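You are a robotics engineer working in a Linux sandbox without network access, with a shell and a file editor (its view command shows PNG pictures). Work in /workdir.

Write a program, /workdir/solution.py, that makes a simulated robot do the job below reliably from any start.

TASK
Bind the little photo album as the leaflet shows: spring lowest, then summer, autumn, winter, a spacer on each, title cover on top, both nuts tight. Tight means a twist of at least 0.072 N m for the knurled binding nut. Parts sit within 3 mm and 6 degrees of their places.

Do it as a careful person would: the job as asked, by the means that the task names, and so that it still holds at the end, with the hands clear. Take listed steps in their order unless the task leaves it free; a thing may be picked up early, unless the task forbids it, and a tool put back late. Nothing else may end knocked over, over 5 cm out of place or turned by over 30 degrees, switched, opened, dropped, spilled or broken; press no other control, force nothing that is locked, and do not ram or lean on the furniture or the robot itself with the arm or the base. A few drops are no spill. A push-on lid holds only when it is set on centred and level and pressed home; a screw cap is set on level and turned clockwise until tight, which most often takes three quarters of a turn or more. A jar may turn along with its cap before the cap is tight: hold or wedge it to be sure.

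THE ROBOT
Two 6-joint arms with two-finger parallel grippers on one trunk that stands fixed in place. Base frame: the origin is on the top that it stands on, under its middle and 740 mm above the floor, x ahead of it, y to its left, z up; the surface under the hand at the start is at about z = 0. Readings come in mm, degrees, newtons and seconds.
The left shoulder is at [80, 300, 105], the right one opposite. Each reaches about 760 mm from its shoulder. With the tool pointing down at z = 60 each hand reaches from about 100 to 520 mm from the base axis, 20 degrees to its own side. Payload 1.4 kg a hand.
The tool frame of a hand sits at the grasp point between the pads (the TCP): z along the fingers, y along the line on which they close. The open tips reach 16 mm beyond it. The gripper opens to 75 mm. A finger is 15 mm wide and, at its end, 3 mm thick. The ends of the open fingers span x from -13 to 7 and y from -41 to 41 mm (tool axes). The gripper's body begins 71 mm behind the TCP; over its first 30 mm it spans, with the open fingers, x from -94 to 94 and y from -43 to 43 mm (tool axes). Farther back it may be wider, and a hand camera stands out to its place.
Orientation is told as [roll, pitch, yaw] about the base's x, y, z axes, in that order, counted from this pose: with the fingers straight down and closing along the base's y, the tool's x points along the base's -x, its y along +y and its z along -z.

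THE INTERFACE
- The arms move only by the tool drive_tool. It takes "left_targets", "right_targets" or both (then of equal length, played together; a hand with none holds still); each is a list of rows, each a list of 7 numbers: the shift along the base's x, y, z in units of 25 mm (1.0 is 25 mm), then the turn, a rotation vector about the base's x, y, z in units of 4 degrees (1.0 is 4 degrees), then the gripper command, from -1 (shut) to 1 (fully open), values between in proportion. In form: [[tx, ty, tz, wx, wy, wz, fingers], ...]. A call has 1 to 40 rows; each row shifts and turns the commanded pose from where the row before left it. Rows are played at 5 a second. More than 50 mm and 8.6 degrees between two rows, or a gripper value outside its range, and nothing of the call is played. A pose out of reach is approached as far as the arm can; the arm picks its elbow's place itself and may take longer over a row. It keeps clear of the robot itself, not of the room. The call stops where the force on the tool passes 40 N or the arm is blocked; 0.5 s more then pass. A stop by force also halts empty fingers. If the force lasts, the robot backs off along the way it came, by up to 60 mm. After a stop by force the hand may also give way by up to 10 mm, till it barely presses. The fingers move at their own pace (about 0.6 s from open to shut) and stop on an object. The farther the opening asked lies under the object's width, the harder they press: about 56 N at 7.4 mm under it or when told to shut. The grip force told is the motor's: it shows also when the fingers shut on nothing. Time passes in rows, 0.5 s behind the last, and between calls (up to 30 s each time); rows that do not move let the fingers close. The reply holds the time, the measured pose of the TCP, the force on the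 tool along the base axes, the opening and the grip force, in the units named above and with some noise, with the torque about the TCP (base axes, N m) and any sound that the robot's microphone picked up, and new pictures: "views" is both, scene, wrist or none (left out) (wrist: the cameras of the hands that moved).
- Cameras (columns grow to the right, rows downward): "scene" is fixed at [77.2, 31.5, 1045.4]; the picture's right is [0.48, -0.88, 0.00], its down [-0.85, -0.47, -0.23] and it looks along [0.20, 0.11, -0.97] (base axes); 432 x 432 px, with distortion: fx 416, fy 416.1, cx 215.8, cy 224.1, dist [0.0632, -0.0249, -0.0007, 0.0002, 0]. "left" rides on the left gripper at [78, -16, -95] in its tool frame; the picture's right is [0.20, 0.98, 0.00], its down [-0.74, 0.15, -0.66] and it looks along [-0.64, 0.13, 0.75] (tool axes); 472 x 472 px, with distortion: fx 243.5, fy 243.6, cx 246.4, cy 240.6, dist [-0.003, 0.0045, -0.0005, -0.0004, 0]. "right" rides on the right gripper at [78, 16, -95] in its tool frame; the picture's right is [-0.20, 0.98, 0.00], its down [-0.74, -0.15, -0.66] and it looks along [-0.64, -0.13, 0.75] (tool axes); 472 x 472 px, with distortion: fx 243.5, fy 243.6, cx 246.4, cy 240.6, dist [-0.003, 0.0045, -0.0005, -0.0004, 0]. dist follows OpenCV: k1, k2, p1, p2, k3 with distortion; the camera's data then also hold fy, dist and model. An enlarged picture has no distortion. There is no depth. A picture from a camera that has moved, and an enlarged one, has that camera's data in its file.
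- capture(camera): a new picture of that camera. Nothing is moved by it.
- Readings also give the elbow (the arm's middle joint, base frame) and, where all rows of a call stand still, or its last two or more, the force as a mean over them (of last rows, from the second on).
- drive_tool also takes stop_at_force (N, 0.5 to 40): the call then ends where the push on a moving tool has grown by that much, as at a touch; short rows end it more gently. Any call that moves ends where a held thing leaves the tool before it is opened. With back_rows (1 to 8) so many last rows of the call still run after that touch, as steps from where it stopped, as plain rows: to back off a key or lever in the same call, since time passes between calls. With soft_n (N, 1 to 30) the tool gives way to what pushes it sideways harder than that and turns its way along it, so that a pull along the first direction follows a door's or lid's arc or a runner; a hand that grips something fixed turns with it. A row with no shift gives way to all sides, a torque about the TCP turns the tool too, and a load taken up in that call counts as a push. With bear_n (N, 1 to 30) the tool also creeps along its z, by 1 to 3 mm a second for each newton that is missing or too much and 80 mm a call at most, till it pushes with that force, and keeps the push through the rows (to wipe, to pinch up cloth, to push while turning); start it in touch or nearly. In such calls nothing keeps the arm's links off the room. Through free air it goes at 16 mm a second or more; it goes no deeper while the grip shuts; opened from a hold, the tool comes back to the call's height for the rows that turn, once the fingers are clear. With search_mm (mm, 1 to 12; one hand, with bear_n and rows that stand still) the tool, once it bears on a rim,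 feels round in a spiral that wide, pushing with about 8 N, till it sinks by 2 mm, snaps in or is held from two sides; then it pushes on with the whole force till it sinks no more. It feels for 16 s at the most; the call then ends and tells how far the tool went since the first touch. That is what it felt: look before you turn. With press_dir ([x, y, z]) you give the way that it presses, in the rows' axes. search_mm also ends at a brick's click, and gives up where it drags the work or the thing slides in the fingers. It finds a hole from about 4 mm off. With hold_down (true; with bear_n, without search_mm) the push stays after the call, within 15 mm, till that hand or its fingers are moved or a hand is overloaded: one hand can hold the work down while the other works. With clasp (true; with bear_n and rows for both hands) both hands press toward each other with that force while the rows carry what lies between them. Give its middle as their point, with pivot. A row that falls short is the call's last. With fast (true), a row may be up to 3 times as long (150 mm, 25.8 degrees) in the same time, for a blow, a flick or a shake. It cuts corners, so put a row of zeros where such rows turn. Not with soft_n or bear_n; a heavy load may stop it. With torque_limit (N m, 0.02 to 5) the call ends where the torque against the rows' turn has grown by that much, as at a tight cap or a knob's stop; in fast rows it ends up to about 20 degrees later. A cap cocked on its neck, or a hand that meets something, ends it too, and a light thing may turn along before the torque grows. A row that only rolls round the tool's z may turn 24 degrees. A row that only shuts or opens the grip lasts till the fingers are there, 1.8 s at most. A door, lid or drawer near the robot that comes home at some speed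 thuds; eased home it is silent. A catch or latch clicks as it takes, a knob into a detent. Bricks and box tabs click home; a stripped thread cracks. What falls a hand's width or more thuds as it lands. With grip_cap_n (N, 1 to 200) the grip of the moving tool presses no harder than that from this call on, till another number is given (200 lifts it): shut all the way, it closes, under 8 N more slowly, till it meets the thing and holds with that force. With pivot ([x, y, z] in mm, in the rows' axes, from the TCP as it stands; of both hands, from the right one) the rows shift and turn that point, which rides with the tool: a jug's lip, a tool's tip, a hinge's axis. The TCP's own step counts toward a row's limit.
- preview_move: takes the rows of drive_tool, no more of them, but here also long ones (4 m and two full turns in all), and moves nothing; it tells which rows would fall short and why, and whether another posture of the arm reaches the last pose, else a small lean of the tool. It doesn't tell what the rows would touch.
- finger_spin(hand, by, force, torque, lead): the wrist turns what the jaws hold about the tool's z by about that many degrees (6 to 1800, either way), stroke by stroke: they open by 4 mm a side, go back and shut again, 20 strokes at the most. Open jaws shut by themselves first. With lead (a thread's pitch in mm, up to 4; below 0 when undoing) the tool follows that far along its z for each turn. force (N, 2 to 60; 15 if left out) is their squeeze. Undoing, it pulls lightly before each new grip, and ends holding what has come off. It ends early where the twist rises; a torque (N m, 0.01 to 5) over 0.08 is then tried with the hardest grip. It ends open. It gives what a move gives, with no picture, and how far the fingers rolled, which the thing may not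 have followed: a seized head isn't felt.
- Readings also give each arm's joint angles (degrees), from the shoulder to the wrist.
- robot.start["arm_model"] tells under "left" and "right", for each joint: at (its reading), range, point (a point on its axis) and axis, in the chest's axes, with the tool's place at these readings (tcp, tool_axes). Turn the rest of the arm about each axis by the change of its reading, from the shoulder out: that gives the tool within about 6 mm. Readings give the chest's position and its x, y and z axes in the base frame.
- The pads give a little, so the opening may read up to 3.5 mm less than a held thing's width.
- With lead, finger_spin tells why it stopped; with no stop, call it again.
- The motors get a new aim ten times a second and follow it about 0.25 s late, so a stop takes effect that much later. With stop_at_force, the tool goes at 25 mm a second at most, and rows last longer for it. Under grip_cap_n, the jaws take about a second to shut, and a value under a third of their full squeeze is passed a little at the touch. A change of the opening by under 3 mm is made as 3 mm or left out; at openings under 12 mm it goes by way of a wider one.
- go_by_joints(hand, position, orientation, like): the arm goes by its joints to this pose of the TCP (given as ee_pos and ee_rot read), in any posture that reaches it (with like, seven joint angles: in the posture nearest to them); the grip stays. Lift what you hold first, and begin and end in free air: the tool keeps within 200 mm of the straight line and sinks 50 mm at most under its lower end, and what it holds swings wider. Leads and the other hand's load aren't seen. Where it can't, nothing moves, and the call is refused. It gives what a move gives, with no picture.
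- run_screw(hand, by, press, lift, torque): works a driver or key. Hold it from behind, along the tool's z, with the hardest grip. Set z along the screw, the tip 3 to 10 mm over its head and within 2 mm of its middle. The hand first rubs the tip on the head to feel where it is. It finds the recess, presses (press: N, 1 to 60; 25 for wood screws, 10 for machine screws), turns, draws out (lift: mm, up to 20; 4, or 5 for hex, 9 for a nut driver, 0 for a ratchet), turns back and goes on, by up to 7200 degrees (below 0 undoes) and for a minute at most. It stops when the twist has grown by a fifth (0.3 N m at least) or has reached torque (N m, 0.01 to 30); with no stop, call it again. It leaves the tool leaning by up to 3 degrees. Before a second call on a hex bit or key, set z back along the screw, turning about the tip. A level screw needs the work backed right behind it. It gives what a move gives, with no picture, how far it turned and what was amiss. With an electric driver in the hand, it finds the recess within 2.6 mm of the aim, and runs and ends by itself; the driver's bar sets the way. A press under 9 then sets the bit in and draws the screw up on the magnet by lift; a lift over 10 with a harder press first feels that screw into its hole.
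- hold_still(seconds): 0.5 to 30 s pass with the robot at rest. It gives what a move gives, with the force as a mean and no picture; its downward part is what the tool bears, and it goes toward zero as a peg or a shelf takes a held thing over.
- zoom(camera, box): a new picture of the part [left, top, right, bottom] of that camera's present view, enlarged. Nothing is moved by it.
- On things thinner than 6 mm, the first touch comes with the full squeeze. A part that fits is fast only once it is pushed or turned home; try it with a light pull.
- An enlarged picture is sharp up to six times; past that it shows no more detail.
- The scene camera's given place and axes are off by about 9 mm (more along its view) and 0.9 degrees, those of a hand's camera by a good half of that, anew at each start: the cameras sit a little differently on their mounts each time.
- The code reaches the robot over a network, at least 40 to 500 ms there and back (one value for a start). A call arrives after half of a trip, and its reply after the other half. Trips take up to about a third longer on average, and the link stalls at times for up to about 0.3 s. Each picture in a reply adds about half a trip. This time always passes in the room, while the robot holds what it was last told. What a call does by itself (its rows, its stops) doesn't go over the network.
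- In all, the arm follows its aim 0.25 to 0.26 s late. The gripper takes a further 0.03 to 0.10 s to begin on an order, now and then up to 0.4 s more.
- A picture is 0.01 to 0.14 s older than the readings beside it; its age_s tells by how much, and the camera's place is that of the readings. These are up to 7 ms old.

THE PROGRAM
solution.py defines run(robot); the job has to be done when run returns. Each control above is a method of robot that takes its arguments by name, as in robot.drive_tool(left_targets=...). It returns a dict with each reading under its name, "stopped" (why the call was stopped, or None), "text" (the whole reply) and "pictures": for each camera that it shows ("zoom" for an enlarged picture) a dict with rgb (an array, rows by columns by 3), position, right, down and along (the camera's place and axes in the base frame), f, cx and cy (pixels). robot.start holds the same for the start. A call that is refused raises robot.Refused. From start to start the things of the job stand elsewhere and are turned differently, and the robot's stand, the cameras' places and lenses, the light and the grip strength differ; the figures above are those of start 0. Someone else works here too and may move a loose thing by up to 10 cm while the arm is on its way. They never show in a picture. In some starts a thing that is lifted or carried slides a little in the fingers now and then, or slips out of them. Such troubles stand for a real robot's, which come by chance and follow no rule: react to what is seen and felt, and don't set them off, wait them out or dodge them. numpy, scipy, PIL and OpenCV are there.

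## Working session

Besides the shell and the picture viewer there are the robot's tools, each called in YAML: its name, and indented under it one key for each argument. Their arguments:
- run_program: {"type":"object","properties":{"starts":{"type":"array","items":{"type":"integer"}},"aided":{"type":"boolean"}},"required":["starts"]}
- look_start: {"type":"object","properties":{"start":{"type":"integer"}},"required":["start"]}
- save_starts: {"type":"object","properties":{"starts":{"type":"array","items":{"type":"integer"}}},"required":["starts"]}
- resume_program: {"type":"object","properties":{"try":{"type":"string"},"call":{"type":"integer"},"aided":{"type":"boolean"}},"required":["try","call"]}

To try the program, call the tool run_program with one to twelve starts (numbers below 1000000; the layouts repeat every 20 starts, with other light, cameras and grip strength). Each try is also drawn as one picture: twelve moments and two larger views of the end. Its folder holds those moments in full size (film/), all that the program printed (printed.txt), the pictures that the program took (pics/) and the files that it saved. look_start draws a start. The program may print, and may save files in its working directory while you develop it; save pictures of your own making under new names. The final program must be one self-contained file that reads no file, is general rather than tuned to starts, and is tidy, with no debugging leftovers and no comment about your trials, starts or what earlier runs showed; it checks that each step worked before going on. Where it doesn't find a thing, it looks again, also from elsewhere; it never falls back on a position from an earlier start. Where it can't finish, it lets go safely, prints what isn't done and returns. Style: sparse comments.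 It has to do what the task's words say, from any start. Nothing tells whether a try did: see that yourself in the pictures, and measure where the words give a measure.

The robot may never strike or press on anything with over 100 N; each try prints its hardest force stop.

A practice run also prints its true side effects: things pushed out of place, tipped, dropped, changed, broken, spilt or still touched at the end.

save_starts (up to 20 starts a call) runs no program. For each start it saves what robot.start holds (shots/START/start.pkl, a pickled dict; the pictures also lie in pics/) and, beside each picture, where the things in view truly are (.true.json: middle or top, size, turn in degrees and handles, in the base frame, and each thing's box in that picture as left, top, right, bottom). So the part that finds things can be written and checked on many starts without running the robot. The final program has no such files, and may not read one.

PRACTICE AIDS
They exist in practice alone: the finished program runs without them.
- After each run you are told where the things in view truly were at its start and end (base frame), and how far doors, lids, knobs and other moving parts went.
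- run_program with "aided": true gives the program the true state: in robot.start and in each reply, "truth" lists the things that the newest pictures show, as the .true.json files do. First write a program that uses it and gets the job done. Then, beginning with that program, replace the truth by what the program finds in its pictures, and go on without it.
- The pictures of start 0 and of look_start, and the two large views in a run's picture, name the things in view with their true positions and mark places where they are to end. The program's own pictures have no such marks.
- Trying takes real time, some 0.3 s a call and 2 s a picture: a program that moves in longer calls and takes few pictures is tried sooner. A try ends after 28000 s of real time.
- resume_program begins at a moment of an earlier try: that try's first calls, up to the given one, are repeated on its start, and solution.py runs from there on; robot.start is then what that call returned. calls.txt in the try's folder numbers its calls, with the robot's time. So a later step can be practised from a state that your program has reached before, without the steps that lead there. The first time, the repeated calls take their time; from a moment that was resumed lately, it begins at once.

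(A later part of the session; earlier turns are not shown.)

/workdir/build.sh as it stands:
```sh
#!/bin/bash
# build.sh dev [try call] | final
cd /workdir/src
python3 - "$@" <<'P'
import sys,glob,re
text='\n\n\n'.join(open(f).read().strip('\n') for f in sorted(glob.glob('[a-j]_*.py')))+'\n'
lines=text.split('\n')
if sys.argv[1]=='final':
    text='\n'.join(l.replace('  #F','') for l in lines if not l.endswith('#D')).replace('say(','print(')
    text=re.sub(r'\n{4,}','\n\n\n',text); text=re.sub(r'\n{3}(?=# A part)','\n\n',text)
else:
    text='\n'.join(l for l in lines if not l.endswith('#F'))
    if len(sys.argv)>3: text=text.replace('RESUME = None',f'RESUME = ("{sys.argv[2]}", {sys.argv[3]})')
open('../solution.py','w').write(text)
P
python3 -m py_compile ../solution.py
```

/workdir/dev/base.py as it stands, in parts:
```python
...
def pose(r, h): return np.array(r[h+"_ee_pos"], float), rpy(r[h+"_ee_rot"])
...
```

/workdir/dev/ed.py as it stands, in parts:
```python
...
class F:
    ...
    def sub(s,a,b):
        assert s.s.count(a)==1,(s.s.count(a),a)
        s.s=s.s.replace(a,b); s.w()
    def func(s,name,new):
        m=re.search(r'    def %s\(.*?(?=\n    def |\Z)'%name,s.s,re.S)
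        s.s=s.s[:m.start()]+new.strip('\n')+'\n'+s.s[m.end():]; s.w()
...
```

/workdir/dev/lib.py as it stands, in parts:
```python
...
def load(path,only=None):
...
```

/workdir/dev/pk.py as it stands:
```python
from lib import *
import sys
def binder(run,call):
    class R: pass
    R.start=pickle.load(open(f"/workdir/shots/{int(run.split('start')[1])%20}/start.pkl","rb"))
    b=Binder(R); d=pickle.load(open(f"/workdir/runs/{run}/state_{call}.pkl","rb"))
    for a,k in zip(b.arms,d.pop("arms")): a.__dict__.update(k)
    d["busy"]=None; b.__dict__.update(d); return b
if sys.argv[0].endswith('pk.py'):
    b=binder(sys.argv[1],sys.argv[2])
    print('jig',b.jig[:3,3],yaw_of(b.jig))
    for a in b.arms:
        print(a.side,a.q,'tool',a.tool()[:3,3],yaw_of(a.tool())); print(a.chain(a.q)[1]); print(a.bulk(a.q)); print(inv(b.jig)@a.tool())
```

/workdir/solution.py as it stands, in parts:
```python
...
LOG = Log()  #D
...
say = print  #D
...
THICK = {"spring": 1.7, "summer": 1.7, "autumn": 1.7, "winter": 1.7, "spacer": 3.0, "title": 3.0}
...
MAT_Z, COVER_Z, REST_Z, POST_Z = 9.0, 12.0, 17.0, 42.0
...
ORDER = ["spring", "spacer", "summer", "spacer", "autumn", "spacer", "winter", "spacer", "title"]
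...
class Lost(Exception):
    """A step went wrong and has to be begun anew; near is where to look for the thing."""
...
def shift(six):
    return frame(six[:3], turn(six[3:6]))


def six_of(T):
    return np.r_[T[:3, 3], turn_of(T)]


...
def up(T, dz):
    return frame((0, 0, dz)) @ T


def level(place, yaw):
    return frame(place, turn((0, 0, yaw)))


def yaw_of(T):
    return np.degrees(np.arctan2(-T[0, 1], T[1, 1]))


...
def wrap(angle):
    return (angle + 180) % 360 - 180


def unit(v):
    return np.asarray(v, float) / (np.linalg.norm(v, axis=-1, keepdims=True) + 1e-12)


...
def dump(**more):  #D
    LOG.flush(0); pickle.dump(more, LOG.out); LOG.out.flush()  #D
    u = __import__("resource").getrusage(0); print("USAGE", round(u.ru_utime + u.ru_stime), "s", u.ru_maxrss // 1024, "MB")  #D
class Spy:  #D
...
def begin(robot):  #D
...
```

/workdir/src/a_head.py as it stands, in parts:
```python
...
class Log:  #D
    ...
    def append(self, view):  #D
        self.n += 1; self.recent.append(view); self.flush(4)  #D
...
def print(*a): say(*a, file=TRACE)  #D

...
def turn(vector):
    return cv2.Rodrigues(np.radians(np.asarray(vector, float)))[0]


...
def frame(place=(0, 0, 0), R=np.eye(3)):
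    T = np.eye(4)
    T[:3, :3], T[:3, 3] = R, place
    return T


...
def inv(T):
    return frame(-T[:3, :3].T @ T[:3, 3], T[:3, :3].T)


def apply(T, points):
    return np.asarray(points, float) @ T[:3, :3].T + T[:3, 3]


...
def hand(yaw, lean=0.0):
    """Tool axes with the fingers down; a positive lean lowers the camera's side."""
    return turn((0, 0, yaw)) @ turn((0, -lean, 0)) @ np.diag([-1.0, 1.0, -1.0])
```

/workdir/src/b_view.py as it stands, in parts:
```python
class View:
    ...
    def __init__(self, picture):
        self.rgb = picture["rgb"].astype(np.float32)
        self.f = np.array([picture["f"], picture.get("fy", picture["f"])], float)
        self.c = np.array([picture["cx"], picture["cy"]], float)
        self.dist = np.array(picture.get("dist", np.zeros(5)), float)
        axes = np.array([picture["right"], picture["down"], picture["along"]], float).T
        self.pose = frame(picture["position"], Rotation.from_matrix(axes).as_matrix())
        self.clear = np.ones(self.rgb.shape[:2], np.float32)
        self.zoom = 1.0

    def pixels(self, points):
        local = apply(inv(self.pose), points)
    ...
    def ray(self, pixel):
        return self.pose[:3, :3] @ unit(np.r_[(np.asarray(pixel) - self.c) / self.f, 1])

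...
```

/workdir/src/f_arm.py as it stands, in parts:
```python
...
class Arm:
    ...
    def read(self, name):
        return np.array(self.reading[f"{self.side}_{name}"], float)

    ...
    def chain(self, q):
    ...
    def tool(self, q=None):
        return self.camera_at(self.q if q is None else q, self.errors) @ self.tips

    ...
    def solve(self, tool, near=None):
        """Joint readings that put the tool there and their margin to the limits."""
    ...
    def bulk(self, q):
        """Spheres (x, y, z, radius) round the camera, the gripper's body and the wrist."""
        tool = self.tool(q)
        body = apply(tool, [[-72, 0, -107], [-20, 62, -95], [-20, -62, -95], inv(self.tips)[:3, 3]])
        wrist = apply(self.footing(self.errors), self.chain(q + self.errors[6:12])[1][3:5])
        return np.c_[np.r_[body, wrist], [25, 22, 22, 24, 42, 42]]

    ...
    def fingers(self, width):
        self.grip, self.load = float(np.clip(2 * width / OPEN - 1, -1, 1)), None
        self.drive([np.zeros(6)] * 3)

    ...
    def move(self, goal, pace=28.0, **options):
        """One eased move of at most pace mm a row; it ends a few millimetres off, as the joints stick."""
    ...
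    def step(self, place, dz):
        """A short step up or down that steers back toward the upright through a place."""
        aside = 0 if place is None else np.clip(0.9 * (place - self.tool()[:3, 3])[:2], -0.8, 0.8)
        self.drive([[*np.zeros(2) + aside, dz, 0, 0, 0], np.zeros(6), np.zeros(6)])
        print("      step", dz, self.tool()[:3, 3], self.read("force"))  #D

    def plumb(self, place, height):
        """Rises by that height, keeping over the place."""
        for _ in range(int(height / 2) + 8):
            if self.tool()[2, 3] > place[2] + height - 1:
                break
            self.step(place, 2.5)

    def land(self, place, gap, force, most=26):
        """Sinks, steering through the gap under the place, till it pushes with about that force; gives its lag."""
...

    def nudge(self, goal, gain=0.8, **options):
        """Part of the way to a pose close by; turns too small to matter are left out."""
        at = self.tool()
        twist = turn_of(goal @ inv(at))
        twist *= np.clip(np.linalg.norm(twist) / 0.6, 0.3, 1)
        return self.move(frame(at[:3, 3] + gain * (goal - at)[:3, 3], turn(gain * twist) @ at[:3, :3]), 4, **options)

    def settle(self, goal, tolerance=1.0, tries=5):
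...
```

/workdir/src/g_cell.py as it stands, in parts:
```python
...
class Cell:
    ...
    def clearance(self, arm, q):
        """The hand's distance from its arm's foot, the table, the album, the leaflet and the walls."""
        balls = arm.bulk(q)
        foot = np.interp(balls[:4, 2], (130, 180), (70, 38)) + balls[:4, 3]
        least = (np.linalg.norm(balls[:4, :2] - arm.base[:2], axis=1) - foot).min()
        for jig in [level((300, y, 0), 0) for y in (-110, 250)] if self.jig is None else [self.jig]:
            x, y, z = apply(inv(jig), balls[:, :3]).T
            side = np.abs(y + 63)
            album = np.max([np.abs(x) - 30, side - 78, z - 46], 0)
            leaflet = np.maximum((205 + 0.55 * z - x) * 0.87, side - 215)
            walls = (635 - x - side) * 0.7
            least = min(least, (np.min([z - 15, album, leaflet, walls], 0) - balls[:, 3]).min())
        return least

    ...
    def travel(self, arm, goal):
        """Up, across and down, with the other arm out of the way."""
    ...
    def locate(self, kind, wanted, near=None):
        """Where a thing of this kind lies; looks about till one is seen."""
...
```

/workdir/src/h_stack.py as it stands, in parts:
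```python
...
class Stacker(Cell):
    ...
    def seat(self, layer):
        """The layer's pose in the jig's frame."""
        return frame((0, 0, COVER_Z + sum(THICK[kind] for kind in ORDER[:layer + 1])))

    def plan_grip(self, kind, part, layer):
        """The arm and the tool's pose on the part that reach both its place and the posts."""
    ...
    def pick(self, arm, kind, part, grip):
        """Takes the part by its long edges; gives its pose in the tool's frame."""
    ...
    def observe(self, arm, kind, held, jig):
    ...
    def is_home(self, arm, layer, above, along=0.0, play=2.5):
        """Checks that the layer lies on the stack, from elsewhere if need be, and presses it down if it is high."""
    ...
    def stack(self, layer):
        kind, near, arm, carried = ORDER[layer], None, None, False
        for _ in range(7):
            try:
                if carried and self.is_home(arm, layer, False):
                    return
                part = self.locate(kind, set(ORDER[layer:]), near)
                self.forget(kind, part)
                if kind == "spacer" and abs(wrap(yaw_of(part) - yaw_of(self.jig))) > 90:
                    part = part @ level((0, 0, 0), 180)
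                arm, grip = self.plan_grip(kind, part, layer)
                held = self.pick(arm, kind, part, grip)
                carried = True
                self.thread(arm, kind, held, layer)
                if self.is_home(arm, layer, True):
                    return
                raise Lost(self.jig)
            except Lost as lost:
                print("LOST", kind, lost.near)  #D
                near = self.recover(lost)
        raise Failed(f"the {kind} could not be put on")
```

resume_program:
  try: "031_start56"
  call: 49

```text
start 56: the program ran to its end; ended at 125 s after 9 calls; force stops 0; side effects: vane was changed; picture: runs/036_start56/film.png
truly, at the start (base frame, mm): green album page middle [342.0, -415.0, 20.0], turned -90.0 degrees; spacer strip middle [417.0, -83.0, 19.0], turned -90.0 degrees; yellow album page middle [403.0, 99.0, 20.0], turned -97.0 degrees; spacer strip middle [417.0, -141.0, 19.0], turned -90.0 degrees; orange album page middle [429.0, -415.0, 20.0], turned -90.0 degrees; spacer strip middle [417.0, -199.0, 19.0], turned -90.0 degrees; blue album page middle [317.0, 109.0, 20.0], turned -97.0 degrees; spacer strip middle [417.0, -257.0, 19.0], turned -90.0 degrees; title cover middle [231.0, 119.0, 19.0], turned -97.0 degrees; knurled binding nut middle [282.0, -509.0, 6.0], turned 2.0 degrees; knurled binding nut middle [233.0, -385.0, 15.0], turned -165.0 degrees; blue craft board middle [317.0, 109.0, 9.0], turned -97.0 degrees; blue craft board middle [342.0, -415.0, 9.0], turned -90.0 degrees; blue craft board middle [342.0, -170.0, 9.0], turned -90.0 degrees; back cover middle [302.0, -170.0, 26.0], turned -90.0 degrees; leaflet middle [607.0, -170.0, 133.0], turned -90.0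 degrees
truly, at the end (base frame, mm): green album page middle [342.0, -415.0, 20.0], turned -90.0 degrees; spacer strip middle [417.0, -83.0, 19.0], turned -90.0 degrees; yellow album page middle [403.0, 99.0, 20.0], turned -97.0 degrees; spacer strip middle [417.0, -141.0, 19.0], turned -90.0 degrees; orange album page middle [429.0, -415.0, 20.0], turned -90.0 degrees; spacer strip middle [417.0, -199.0, 19.0], turned -90.0 degrees; spacer strip middle [417.0, -257.0, 19.0], turned -90.0 degrees; title cover middle [231.0, 119.0, 19.0], turned -97.0 degrees; knurled binding nut middle [282.0, -509.0, 6.0], turned 2.0 degrees; knurled binding nut middle [233.0, -385.0, 15.0], turned -165.0 degrees; blue craft board middle [342.0, -415.0, 9.0], turned -90.0 degrees; blue craft board middle [317.0, 109.0, 9.0], turned -97.0 degrees; back cover middle [302.0, -170.0, 26.0], turned -90.0 degrees; blue craft board middle [342.0, -170.0, 9.0], turned -90.0 degrees
[ WARN:0@1.277] global loadsave.cpp:1063 imwrite_ Unsupported depth image for selected encoder is fallbacked to CV_8U.
0park [129.91 380.84 243.43] [ 0.29  0.77 -0.57] [ 0.3 -0.6 -1.4] [-59.28 -19.92 111.12  76.6   90.55   1.01]
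1right0 [ 272.22 -130.11  238.52] [-0.04  1.   -0.08] [ 0.  -0.8 -0.6] [ 44.78  -0.89  86.38  61.58  53.42 -44.98]
1right1 [245.11 -85.71 250.79] [-0.13  0.99  0.08] [ 0.   0.  -0.5] [ 51.26  -2.12  84.79  55.2   47.52 -38.04]
2left0 [169.81 231.14 243.93] [ 0.66  0.74 -0.06] [ 1.   1.1 -0.8] [ 18.04 -33.3  109.22  78.79 128.06  49.08]
```

```bash
cd /workdir; python3 - <<'P'
import cv2,glob,numpy as np
fs=sorted(glob.glob('runs/036_start56/v_*.png')); print(fs)
ims=[cv2.resize((255*(cv2.imread(f)/255.)**.7).astype(np.uint8),(640,640),interpolation=cv2.INTER_CUBIC) for f in fs]
cv2.imwrite('m1.png',np.vstack([np.hstack(ims[:2]),np.hstack(ims[2:4])]))
P
```

```text
['runs/036_start56/v_0park.png', 'runs/036_start56/v_1right0.png', 'runs/036_start56/v_1right1.png', 'runs/036_start56/v_2left0.png']
```

View /workdir/m1.png

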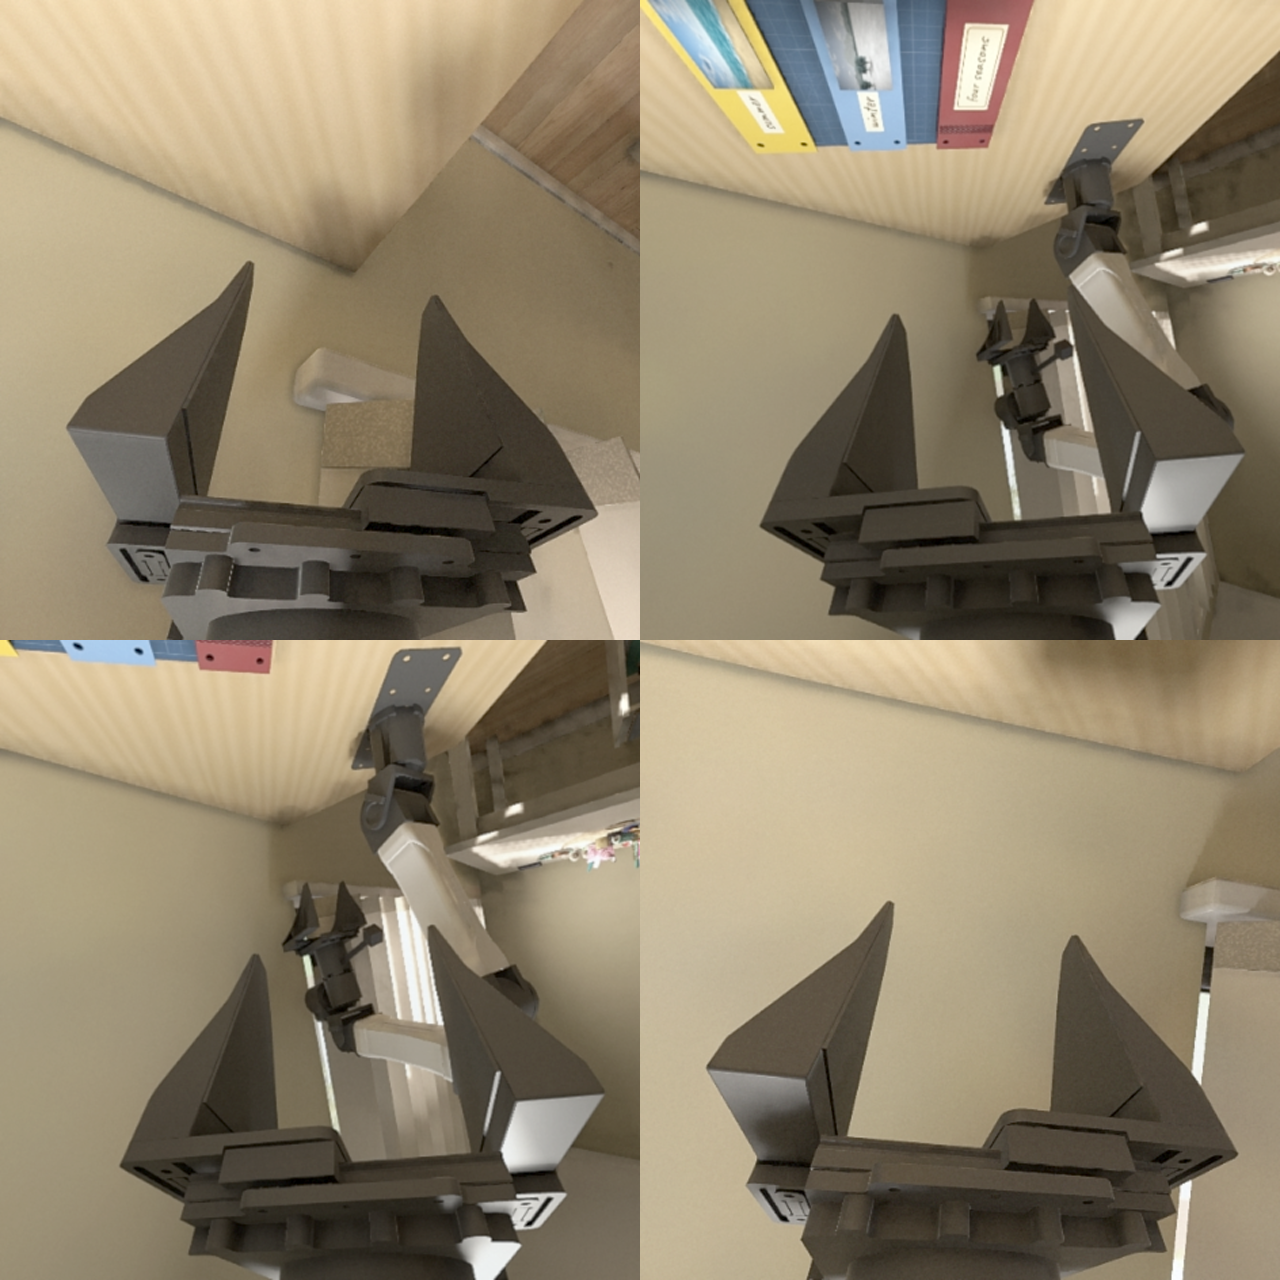

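```bash
cd /workdir/dev; cat > vane.py <<'P'
from pk import *
b=binder('031_start56',49); V,d=load('/workdir/runs/036_start56/log.pkl')
s=472/640
def tri(obs):
    A=np.zeros((3,3)); r=np.zeros(3)
    for k,px in obs:
        v=V[k]; u=v.ray(np.array(px)*s); P=np.eye(3)-np.outer(u,u); A+=P; r+=P@v.pose[:3,3]
    p=np.linalg.solve(A,r); x,y,z=apply(inv(b.jig),p); side=abs(y+63)
    return p.round(), 'along',round((635-x+side)*.707),'off wall',round((635-x-side)*.707)
print('table corner',tri([(0,(354,273)),(3,(1240-640,772-640)),(2,(280,825-640))]))
print('sill corner',tri([(0,(322,349)),(3,(1213-640,879-640))]))
print('sill wall',tri([(0,(295,375)),(3,(1182-640,897-640))]))
print('vane corner',tri([(0,(326,404)),(3,(1216-640,921-640))]))
print('vane hem',tri([(0,(322,466)),(3,(1214-640,967-640))]))
L=b.arms[0]; print(L.limits.T)
for az in (60,30,15,0,-15):
  for r,z,lean in ((210,150,15),(170,170,15),(170,150,0),(150,180,15),(150,150,-10),(130,200,15)):
    T=frame(L.base+turn((0,0,az))@[r,0,z],hand(az,lean)); q,m=L.solve(T)
    if q is None: continue
    B=L.bulk(q); x,y,zz=apply(inv(b.jig),B[:,:3]).T; side=abs(y+63)
    foot=(np.linalg.norm(B[:4,:2]-L.base[:2],axis=1)-np.interp(B[:4,2],(130,180),(70,38))-B[:4,3]).min()
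    print(az,r,z,lean,q.round(),round(m),'wall',((635-x-side)*.707-B[:,3]).round(),'s',((635-x+side)*.707).round(),'foot',round(foot),'elbow',L.chain(q)[1][2].round())
P
python3 vane.py
```

```text
table corner (array([207., 627.,  -3.]), 'along', 1085, 'off wall', -24)
sill corner (array([210., 569., 123.]), 'along', 1041, 'off wall', 14)
sill wall (array([235., 583., 134.]), 'along', 1034, 'off wall', -14)
vane corner (array([207., 581., 159.]), 'along', 1051, 'off wall', 8)
vane hem (array([205., 575., 200.]), 'along', 1049, 'off wall', 13)
[[-148.  -88.    2.  -88.    2. -118.]
 [ 173.  118.  175.   88.  178.  118.]]
60 210 150 15 [-59. -20. 111.  76.  91.   1.] 12 wall [ 41. 107.  72. 177.  86.  31.] s [1021. 1067.  948.  960. 1002. 1016.] foot 45 elbow [ 23. 239. 352.]
60 170 170 15 [-59. -27. 110.  84.  91.   1.] 4 wall [ 79. 145. 110. 216. 125.  69.] s [1009. 1056.  937.  949.  991. 1004.] foot 6 elbow [  7. 214. 339.]
60 170 150 0 [-59. -14. 108.  89.  90.   1.] -1 wall [ 51. 121.  86. 189.  59.  21.] s [1018. 1063.  944.  957. 1010. 1019.] foot 33 elbow [ 37. 261. 361.]
60 150 180 15 [-58. -31. 109.  88.  91.   2.] 0 wall [ 99. 164. 129. 235. 144.  88.] s [1004. 1050.  931.  943.  986.  998.] foot -13 elbow [ -0. 203. 332.]
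60 150 150 -10 [-59. -10. 107.  95.  90.   1.] -7 wall [ 53. 125.  90. 188.  36.  11.] s [1017. 1062.  943.  957. 1016. 1022.] foot 34 elbow [ 48. 279. 365.]
60 130 200 15 [-58. -32. 105.  95.  91.   2.] -7 wall [118. 184. 148. 254. 163. 107.] s [ 998. 1044.  925.  938.  980.  992.] foot -30 elbow [ -5. 198. 328.]
30 210 150 15 [-28. -19. 111.  76.  91.   2.] 12 wall [ 38.  72. 101. 186.  84.  29.] s [890. 962. 841. 906. 905. 889.] foot 45 elbow [  1. 269. 354.]
30 170 170 15 [-27. -26. 110.  84.  91.   3.] 4 wall [ 77. 111. 140. 225. 123.  68.] s [900. 971. 851. 915. 915. 898.] foot 6 elbow [-27. 256. 341.]
30 170 150 0 [-28. -13. 107.  88.  90.   2.] 0 wall [ 47.  86. 115. 198.  57.  19.] s [893. 965. 845. 909. 898. 886.] foot 33 elbow [ 24. 281. 362.]
30 150 180 15 [-26. -30. 109.  88.  91.   4.] 0 wall [ 96. 130. 159. 244. 142.  88.] s [904. 976. 855. 920. 920. 902.] foot -13 elbow [-39. 251. 334.]
30 150 150 -10 [-28.  -9. 106.  95.  89.   2.] -7 wall [ 50.  90. 119. 197.  34.   9.] s [893. 966. 846. 908. 892. 884.] foot 34 elbow [ 43. 291. 366.]
30 130 200 15 [-26. -31. 105.  94.  91.   4.] -6 wall [116. 150. 179. 264. 161. 107.] s [909. 980. 860. 924. 925. 906.] foot -30 elbow [-46. 249. 330.]
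15 210 150 15 [-12. -19. 110.  76.  91.   3.] 12 wall [ 61.  76. 135. 201. 102.  53.] s [829. 906. 797. 882. 860. 830.] foot 45 elbow [ -3. 286. 355.]
15 170 170 15 [-12. -26. 110.  83.  91.   3.] 5 wall [ 97. 111. 171. 236. 137.  89.] s [848. 925. 816. 901. 879. 848.] foot 6 elbow [-33. 281. 343.]
15 170 150 0 [-13. -13. 107.  88.  90.   2.] 0 wall [ 70.  89. 148. 212.  78.  44.] s [834. 913. 804. 888. 845. 825.] foot 33 elbow [ 23. 292. 362.]
15 150 180 15 [-11. -29. 109.  87.  91.   4.] 1 wall [114. 129. 188. 253. 154. 106.] s [858. 935. 826. 911. 889. 857.] foot -13 elbow [-46. 280. 336.]
15 150 150 -10 [-13.  -8. 106.  94.  89.   2.] -6 wall [ 72.  92. 152. 211.  57.  35.] s [835. 915. 806. 887. 833. 820.] foot 34 elbow [ 44. 296. 366.]
15 130 200 15 [-10. -31. 104.  94.  91.   5.] -6 wall [132. 146. 206. 271. 171. 124.] s [867. 944. 835. 920. 899. 866.] foot -30 elbow [-53. 280. 332.]
0 210 150 15 [  3. -18. 110.  75.  90.   3.] 13 wall [100.  95. 180. 221. 131.  91.] s [776. 853. 763. 863. 820. 779.] foot 45 elbow [ -1. 303. 356.]
0 170 170 15 [  3. -25. 109.  83.  91.   4.] 5 wall [129. 124. 209. 250. 159. 121.] s [803. 881. 791. 890. 848. 806.] foot 6 elbow [-32. 306. 344.]
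0 170 150 0 [  2. -12. 106.  88.  89.   3.] 0 wall [107. 105. 191. 230. 111.  84.] s [783. 863. 774. 871. 800. 772.] foot 33 elbow [ 25. 302. 363.]
0 150 180 15 [  4. -28. 108.  87.  91.   4.] 1 wall [144. 138. 223. 265. 174. 136.] s [817. 895. 805. 904. 862. 819.] foot -13 elbow [-45. 308. 337.]
0 150 150 -10 [  2.  -7. 105.  94.  89.   2.] -6 wall [109. 108. 193. 229.  94.  76.] s [784. 866. 776. 870. 783. 764.] foot 34 elbow [ 47. 301. 367.]
0 130 200 15 [  5. -30. 104.  93.  91.   5.] -5 wall [158. 152. 238. 279. 188. 151.] s [831. 908. 819. 918. 876. 833.] foot -30 elbow [-53. 310. 333.]
-15 210 150 15 [ 17. -17. 109.  75.  90.   3.] 13 wall [151. 126. 232. 246. 169. 142.] s [735. 807. 742. 850. 790. 739.] foot 45 elbow [  4. 318. 357.]
-15 170 170 15 [ 18. -24. 109.  83.  90.   3.] 5 wall [172. 147. 253. 266. 190. 163.] s [769. 841. 777. 884. 824. 773.] foot 6 elbow [-25. 328. 345.]
-15 170 150 0 [ 17. -11. 106.  88.  89.   2.] 0 wall [156. 134. 239. 252. 155. 136.] s [743. 820. 755. 860. 765. 731.] foot 33 elbow [ 29. 310. 364.]
-15 150 180 15 [ 19. -28. 108.  87.  91.   4.] 1 wall [183. 157. 263. 277. 200. 174.] s [786. 858. 794. 901. 841. 790.] foot -13 elbow [-37. 333. 339.]
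-15 150 150 -10 [ 17.  -7. 104.  94.  89.   2.] -6 wall [158. 136. 241. 251. 144. 130.] s [745. 823. 758. 859. 744. 722.] foot 34 elbow [ 50. 303. 367.]
-15 130 200 15 [ 19. -30. 104.  93.  91.   5.] -5 wall [193. 168. 273. 287. 210. 185.] s [803. 875. 811. 918. 858. 807.] foot -30 elbow [-44. 337. 334.]
```

```bash
cd /workdir; cat > dev/stat.py <<'P'
import sys,glob,re
for d in sorted(sum((glob.glob(f'/workdir/runs/{p}_start*') for p in sys.argv[1:]),[])):
    try: t=open(d+'/trace.txt').read()
    except: continue
    parts=re.split(r'STATE (\d+) (\d+)\n',t)[1:]
    out=[]
    for n,k,body in zip(parts[0::3],parts[1::3],parts[2::3]):
        k=int(k); L='L'*body.count('LOST')
        if 1<=k<=9:
            m=re.search(r'plan \w+ (\w+) \((-?\d+), (-?\d+), (\d+)',body)
            out.append(f"{m.group(1)[0]}{m.group(3)}:{body.count('   offset')}{L}" if m else '?')
        elif k in (10,11): out.append(f"|p{body.count('plan nut')} a{body.count('   aim')} s{body.count('   seat')} T{body.count('TURN')}{'X'*body.count('THROUGH')}{L}")
        elif k==12: out.append('|h'+','.join(f'{float(x):.1f}' for x in re.findall(r'height (\S+)',body)))
    print(d.split('/')[-1],' '.join(out), 'stops',t.count('stopped')-t.count('torque'))
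P
python3 dev/stat.py 031 2>&1 | tail -15; mv dev/stat.py dev/tally.py; python3 dev/tally.py 031; cat dev/ed.py
```

```text
031_start41 r8:4L stops 0
031_start42 r0:3 r15:3 l15:28 r8:3 r0:4 r0:3 l15:11 r0:4 l15:7 |p4 a4 s2 T12L |p1 a12 s4 T13 |h-0.2 stops 4
031_start44 l8:3 l0:3 l0:4 l0:15 l22:3 l8:3 l0:7 l8:5 l0:11 |p1 a9 s2 T12 |p2 a4 s2 T13 |h0.2 stops 4
031_start46 l8:10 l0:19 l8:7 l0:3 l22:15 l0:6 l0:6 l15:13 l0:4 |p1 a7 s2 T13 |p2 a7 s2 T13 |h0.0 stops 4
031_start49 r0:6 r15:3 l15:7 r8:3 r0:8 r8:3 r8:7L r0:3 l15:5 |p1 a5 s2 T12 |p3 a18 s4 T12 |h0.1 stops 4
031_start50 r0:3 r8:3 l15:5 r8:6 r0:3 r0:3 l15:14 r0:3 l15:8 |p1 a12 s4 T13 |p1 a4 s2 T13 |h0.2 stops 4
031_start51 l8:4 l0:4 l8:3 l0:4 l15:3 l0:7 l0:3 l8:3 l0:3 |p2 a8 s2 T12L |p1 a8 s2 T13 |h-0.5 stops 6
031_start52 l8:4 l0:5 l0:4 l0:6 l22:4 l0:4 l0:5 l8:4 l0:4 |p1 a10 s3 T13 |p1 a6 s2 T12 |h2.1,2.1,1.8 stops 4
031_start53 r8:4 l22:12 l8:6 r22:3 r8:3 r15:3 l8:9 r8:3 l8:4 |p1 a12 s3 T13 |p1 a11 s3 T13 |h0.6 stops 4
031_start54 r0:4 r15:3 l15:10 r8:4 r0:3 r8:3 l15:9 r0:4 l15:6 |p3 a7 s2 T12 |p2 a4 s2 T13 |h-0.2 stops 4
031_start55 r0:4 r15:3 l22:3 r8:4 r0:3 r8:3 l22:0L stops 0
031_start56 r0:3 r8:4 l22:21 r0:3 r0:3 r0:3 l22:53L r0:3 l22:30L stops 0
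031_start41 r8:4L stops 0
031_start42 r0:3 r15:3 l15:28 r8:3 r0:4 r0:3 l15:11 r0:4 l15:7 |p4 a4 s2 T12L |p1 a12 s4 T13 |h-0.2 stops 4
031_start44 l8:3 l0:3 l0:4 l0:15 l22:3 l8:3 l0:7 l8:5 l0:11 |p1 a9 s2 T12 |p2 a4 s2 T13 |h0.2 stops 4
031_start46 l8:10 l0:19 l8:7 l0:3 l22:15 l0:6 l0:6 l15:13 l0:4 |p1 a7 s2 T13 |p2 a7 s2 T13 |h0.0 stops 4
031_start49 r0:6 r15:3 l15:7 r8:3 r0:8 r8:3 r8:7L r0:3 l15:5 |p1 a5 s2 T12 |p3 a18 s4 T12 |h0.1 stops 4
031_start50 r0:3 r8:3 l15:5 r8:6 r0:3 r0:3 l15:14 r0:3 l15:8 |p1 a12 s4 T13 |p1 a4 s2 T13 |h0.2 stops 4
031_start51 l8:4 l0:4 l8:3 l0:4 l15:3 l0:7 l0:3 l8:3 l0:3 |p2 a8 s2 T12L |p1 a8 s2 T13 |h-0.5 stops 6
031_start52 l8:4 l0:5 l0:4 l0:6 l22:4 l0:4 l0:5 l8:4 l0:4 |p1 a10 s3 T13 |p1 a6 s2 T12 |h2.1,2.1,1.8 stops 4
031_start53 r8:4 l22:12 l8:6 r22:3 r8:3 r15:3 l8:9 r8:3 l8:4 |p1 a12 s3 T13 |p1 a11 s3 T13 |h0.6 stops 4
031_start54 r0:4 r15:3 l15:10 r8:4 r0:3 r8:3 l15:9 r0:4 l15:6 |p3 a7 s2 T12 |p2 a4 s2 T13 |h-0.2 stops 4
031_start55 r0:4 r15:3 l22:3 r8:4 r0:3 r8:3 l22:0L stops 0
031_start56 r0:3 r8:4 l22:21 r0:3 r0:3 r0:3 l22:53L r0:3 l22:30L stops 0
import re
class F:
    def __init__(s,p): s.p='/workdir/src/'+p; s.s=open(s.p).read()
    def sub(s,a,b):
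        assert s.s.count(a)==1,(s.s.count(a),a)
        s.s=s.s.replace(a,b); s.w()
    def func(s,name,new):
        m=re.search(r'    def %s\(.*?(?=\n    def |\Z)'%name,s.s,re.S)
        s.s=s.s[:m.start()]+new.strip('\n')+'\n'+s.s[m.end():]; s.w()
    def w(s): open(s.p,'w').write(s.s)
```

```bash
cd /workdir/dev; python3 - <<'P'
from ed import F
f=F('b_view.py'); f.sub('''        self.zoom = 1.0
''','''        self.zoom = 1.0
        self.info = None  #D
''')
f=F('f_arm.py'); f.sub('''    def nudge(self''','''    def rub(self, place):
        """Slides what bears on a rim toward a place and a little beyond, till it drops in."""
        start = self.tool()[:3, 3]
        beyond = place + 0.7 * unit((place - start) * [1, 1, 0])
        for _ in range(6):
            self.step(beyond, -0.25)
            at = self.tool()[:3, 3]
            if at[2] < start[2] - 1.2 or np.linalg.norm((beyond - at)[:2]) < 0.3 \\
                    or self.read("force") @ unit((start - place) * [1, 1, 0]) > 8:
                break

    def nudge(self''')
f=F('h_stack.py'); f.func('thread','''
    def thread(self, arm, kind, held):
        """Brings the holes over the posts and eases them onto the tips; gives the part's grip and its pose there."""
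        jig, touch, hovers, pushes = self.jig, POST_Z + THICK[kind], 0, 0
        self.travel(arm, up(jig, touch + 16) @ inv(held))
        for _ in range(30):
            held, jig, offset = self.observe(arm, kind, held, jig)
            gap, miss = offset[2] - touch, np.linalg.norm(offset[:2]) + abs(offset[5]) * 0.3
            over = jig @ shift([0, 0, touch + 4, *np.clip(offset[3:5], -1, 1), 0]) @ inv(held)
            if gap < -2.5 and miss < 2:
                return held, up(over, -touch - 4)
            if gap > 6.5 or gap > 1.5 and miss > 1 + 0.4 * hovers:
                arm.settle(over, 0.7, 4)
                hovers += 1
            elif pushes >= 4 or miss > 3.5:
                arm.plumb(arm.tool()[:3, 3], max(4.5 - gap, 0))
                hovers = pushes = 0
            else:
                if not pushes or abs(gap) > 0.8:
                    arm.land(over[:3, 3], 4.3, 4, 8.5)
                if arm.tool()[2, 3] > over[2, 3] - 5.2:
                    arm.rub(over[:3, 3])
                pushes += 1
        raise Lost(arm.tool())

    def lower(self, arm, layer, held, foot):
        """Slides the part down the posts as far as the fingers' ends allow, and lets go."""
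        tips = apply(inv(held), [[6, 0, 0], [-6, 0, 0]])[:, 2].min()
        low = self.seat(layer)[2, 3] + max(0, -tips - THICK[ORDER[layer]]) + 0.5
        for _ in range(4):
            z = (arm.tool() - foot)[2, 3]
            if z < low + 1.2:
                break
            arm.nudge(up(foot, max(low, z - 14)), 0.9)
        arm.fingers(68)
        arm.move(up(arm.tool(), POST_Z + 12 - arm.tool()[2, 3]), 8)
''')
f.sub("self.thread(arm, kind, held, layer)","self.lower(arm, layer, *self.thread(arm, kind, held))")
f=F('g_cell.py')
f.sub("            walls = (635 - x - side) * 0.7\n","            walls = (635 - x - side) * 0.7 - np.interp((635 - x + side) * 0.7, (750, 950), (0, 100))\n")
f.sub('''"""The hand's distance from its arm's foot, the table, the album, the leaflet and the walls."""''','''"""The hand's room to its arm's foot, the table, the album, the leaflet, the walls and what may hang there."""''')
P
cat > exp_thread.py <<'P'


def run(robot):
    robot = Spy(robot); b, step = begin(robot); layer = step - 1; kind = ORDER[layer]
    part = b.locate(kind, set(ORDER[layer:]), None)
    if kind == "spacer" and abs(wrap(yaw_of(part) - yaw_of(b.jig))) > 90: part = part @ level((0, 0, 0), 180)
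    arm, grip = b.plan_grip(kind, part, layer)
    held = b.pick(arm, kind, part, grip)
    rng = np.random.default_rng(1)
    for k in range(8):
        n, c = len(LOG), robot.n
        print("TRIAL", k)
        try: held, foot = b.thread(arm, kind, held)
        except Lost: say("lost"); break
        say("trial", k, "obs", (len(LOG) - n) // 2, "calls", robot.n - c, "force", arm.read("force"), "held", six_of(inv(grip) @ inv(held)).round(1))
        if k == 7: b.lower(arm, layer, held, foot); say(b.is_home(arm, layer, True)); break
        arm.plumb(arm.tool()[:3, 3], 9)
        arm.move(frame((*rng.uniform(-25, 25, 2), 35)) @ arm.tool(), 12)
    dump()
P
cd ..; ./build.sh dev 031_start56 864; cat dev/exp_thread.py >> solution.py
```

```text
(no output)
```

resume_program:
  try: "031_start56"
  call: 864

```text
start 56: the program ran to its end; ended at 1576 s after 364 calls; force stops 0; side effects: vane was changed; book front is still touched; picture: runs/037_start56/film.png
truly, at the start (base frame, mm): green album page middle [342.0, -415.0, 20.0], turned -90.0 degrees; spacer strip middle [417.0, -83.0, 19.0], turned -90.0 degrees; yellow album page middle [403.0, 99.0, 20.0], turned -97.0 degrees; spacer strip middle [417.0, -141.0, 19.0], turned -90.0 degrees; orange album page middle [429.0, -415.0, 20.0], turned -90.0 degrees; spacer strip middle [417.0, -199.0, 19.0], turned -90.0 degrees; blue album page middle [317.0, 109.0, 20.0], turned -97.0 degrees; spacer strip middle [417.0, -257.0, 19.0], turned -90.0 degrees; title cover middle [231.0, 119.0, 19.0], turned -97.0 degrees; knurled binding nut middle [282.0, -509.0, 6.0], turned 2.0 degrees; knurled binding nut middle [233.0, -385.0, 15.0], turned -165.0 degrees; blue craft board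 middle [317.0, 109.0, 9.0], turned -97.0 degrees; blue craft board middle [342.0, -415.0, 9.0], turned -90.0 degrees; blue craft board middle [342.0, -170.0, 9.0], turned -90.0 degrees; back cover middle [302.0, -170.0, 26.0], turned -90.0 degrees; leaflet middle [607.0, -170.0, 133.0], turned -90.0 degrees
truly, at the end (base frame, mm): green album page middle [303.0, -170.0, 14.0], turned -90.0 degrees; spacer strip middle [302.0, -107.0, 15.0], turned -90.0 degrees; yellow album page middle [302.0, -170.0, 19.0], turned -90.0 degrees; spacer strip middle [302.0, -107.0, 20.0], turned -90.0 degrees; orange album page middle [301.0, -170.0, 24.0], turned -90.0 degrees; spacer strip middle [302.0, -107.0, 25.0], turned -90.0 degrees; blue album page middle [301.0, -170.0, 29.0], turned -91.0 degrees; spacer strip middle [302.0, -107.0, 30.0], turned -90.0 degrees; title cover middle [302.0, -167.0, 44.0], turned -90.0 degrees; knurled binding nut middle [282.0, -509.0, 6.0], turned 2.0 degrees; knurled binding nut middle [233.0, -385.0, 15.0], turned -165.0 degrees; back cover middle [302.0, -170.0, 26.0], turned -90.0 degrees; blue craft board middle [342.0, -170.0, 9.0], turned -90.0 degrees; blue craft board middle [317.0, 109.0, 9.0], turned -97.0 degrees; blue craft board middle [342.0, -415.0, 9.0], turned -90.0 degrees; leaflet middle [607.0, -170.0, 133.0], turned -90.0 degrees
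trial 0 obs 12 calls 88 force [-1.  -0.2  0.4] held [ 1.9 -0.4  0.5  0.3  0.2  0.5]
trial 1 obs 4 calls 31 force [ 1.  -2.   1.9] held [ 1.9 -0.4  0.5  0.2  0.1  0.5]
lost
```

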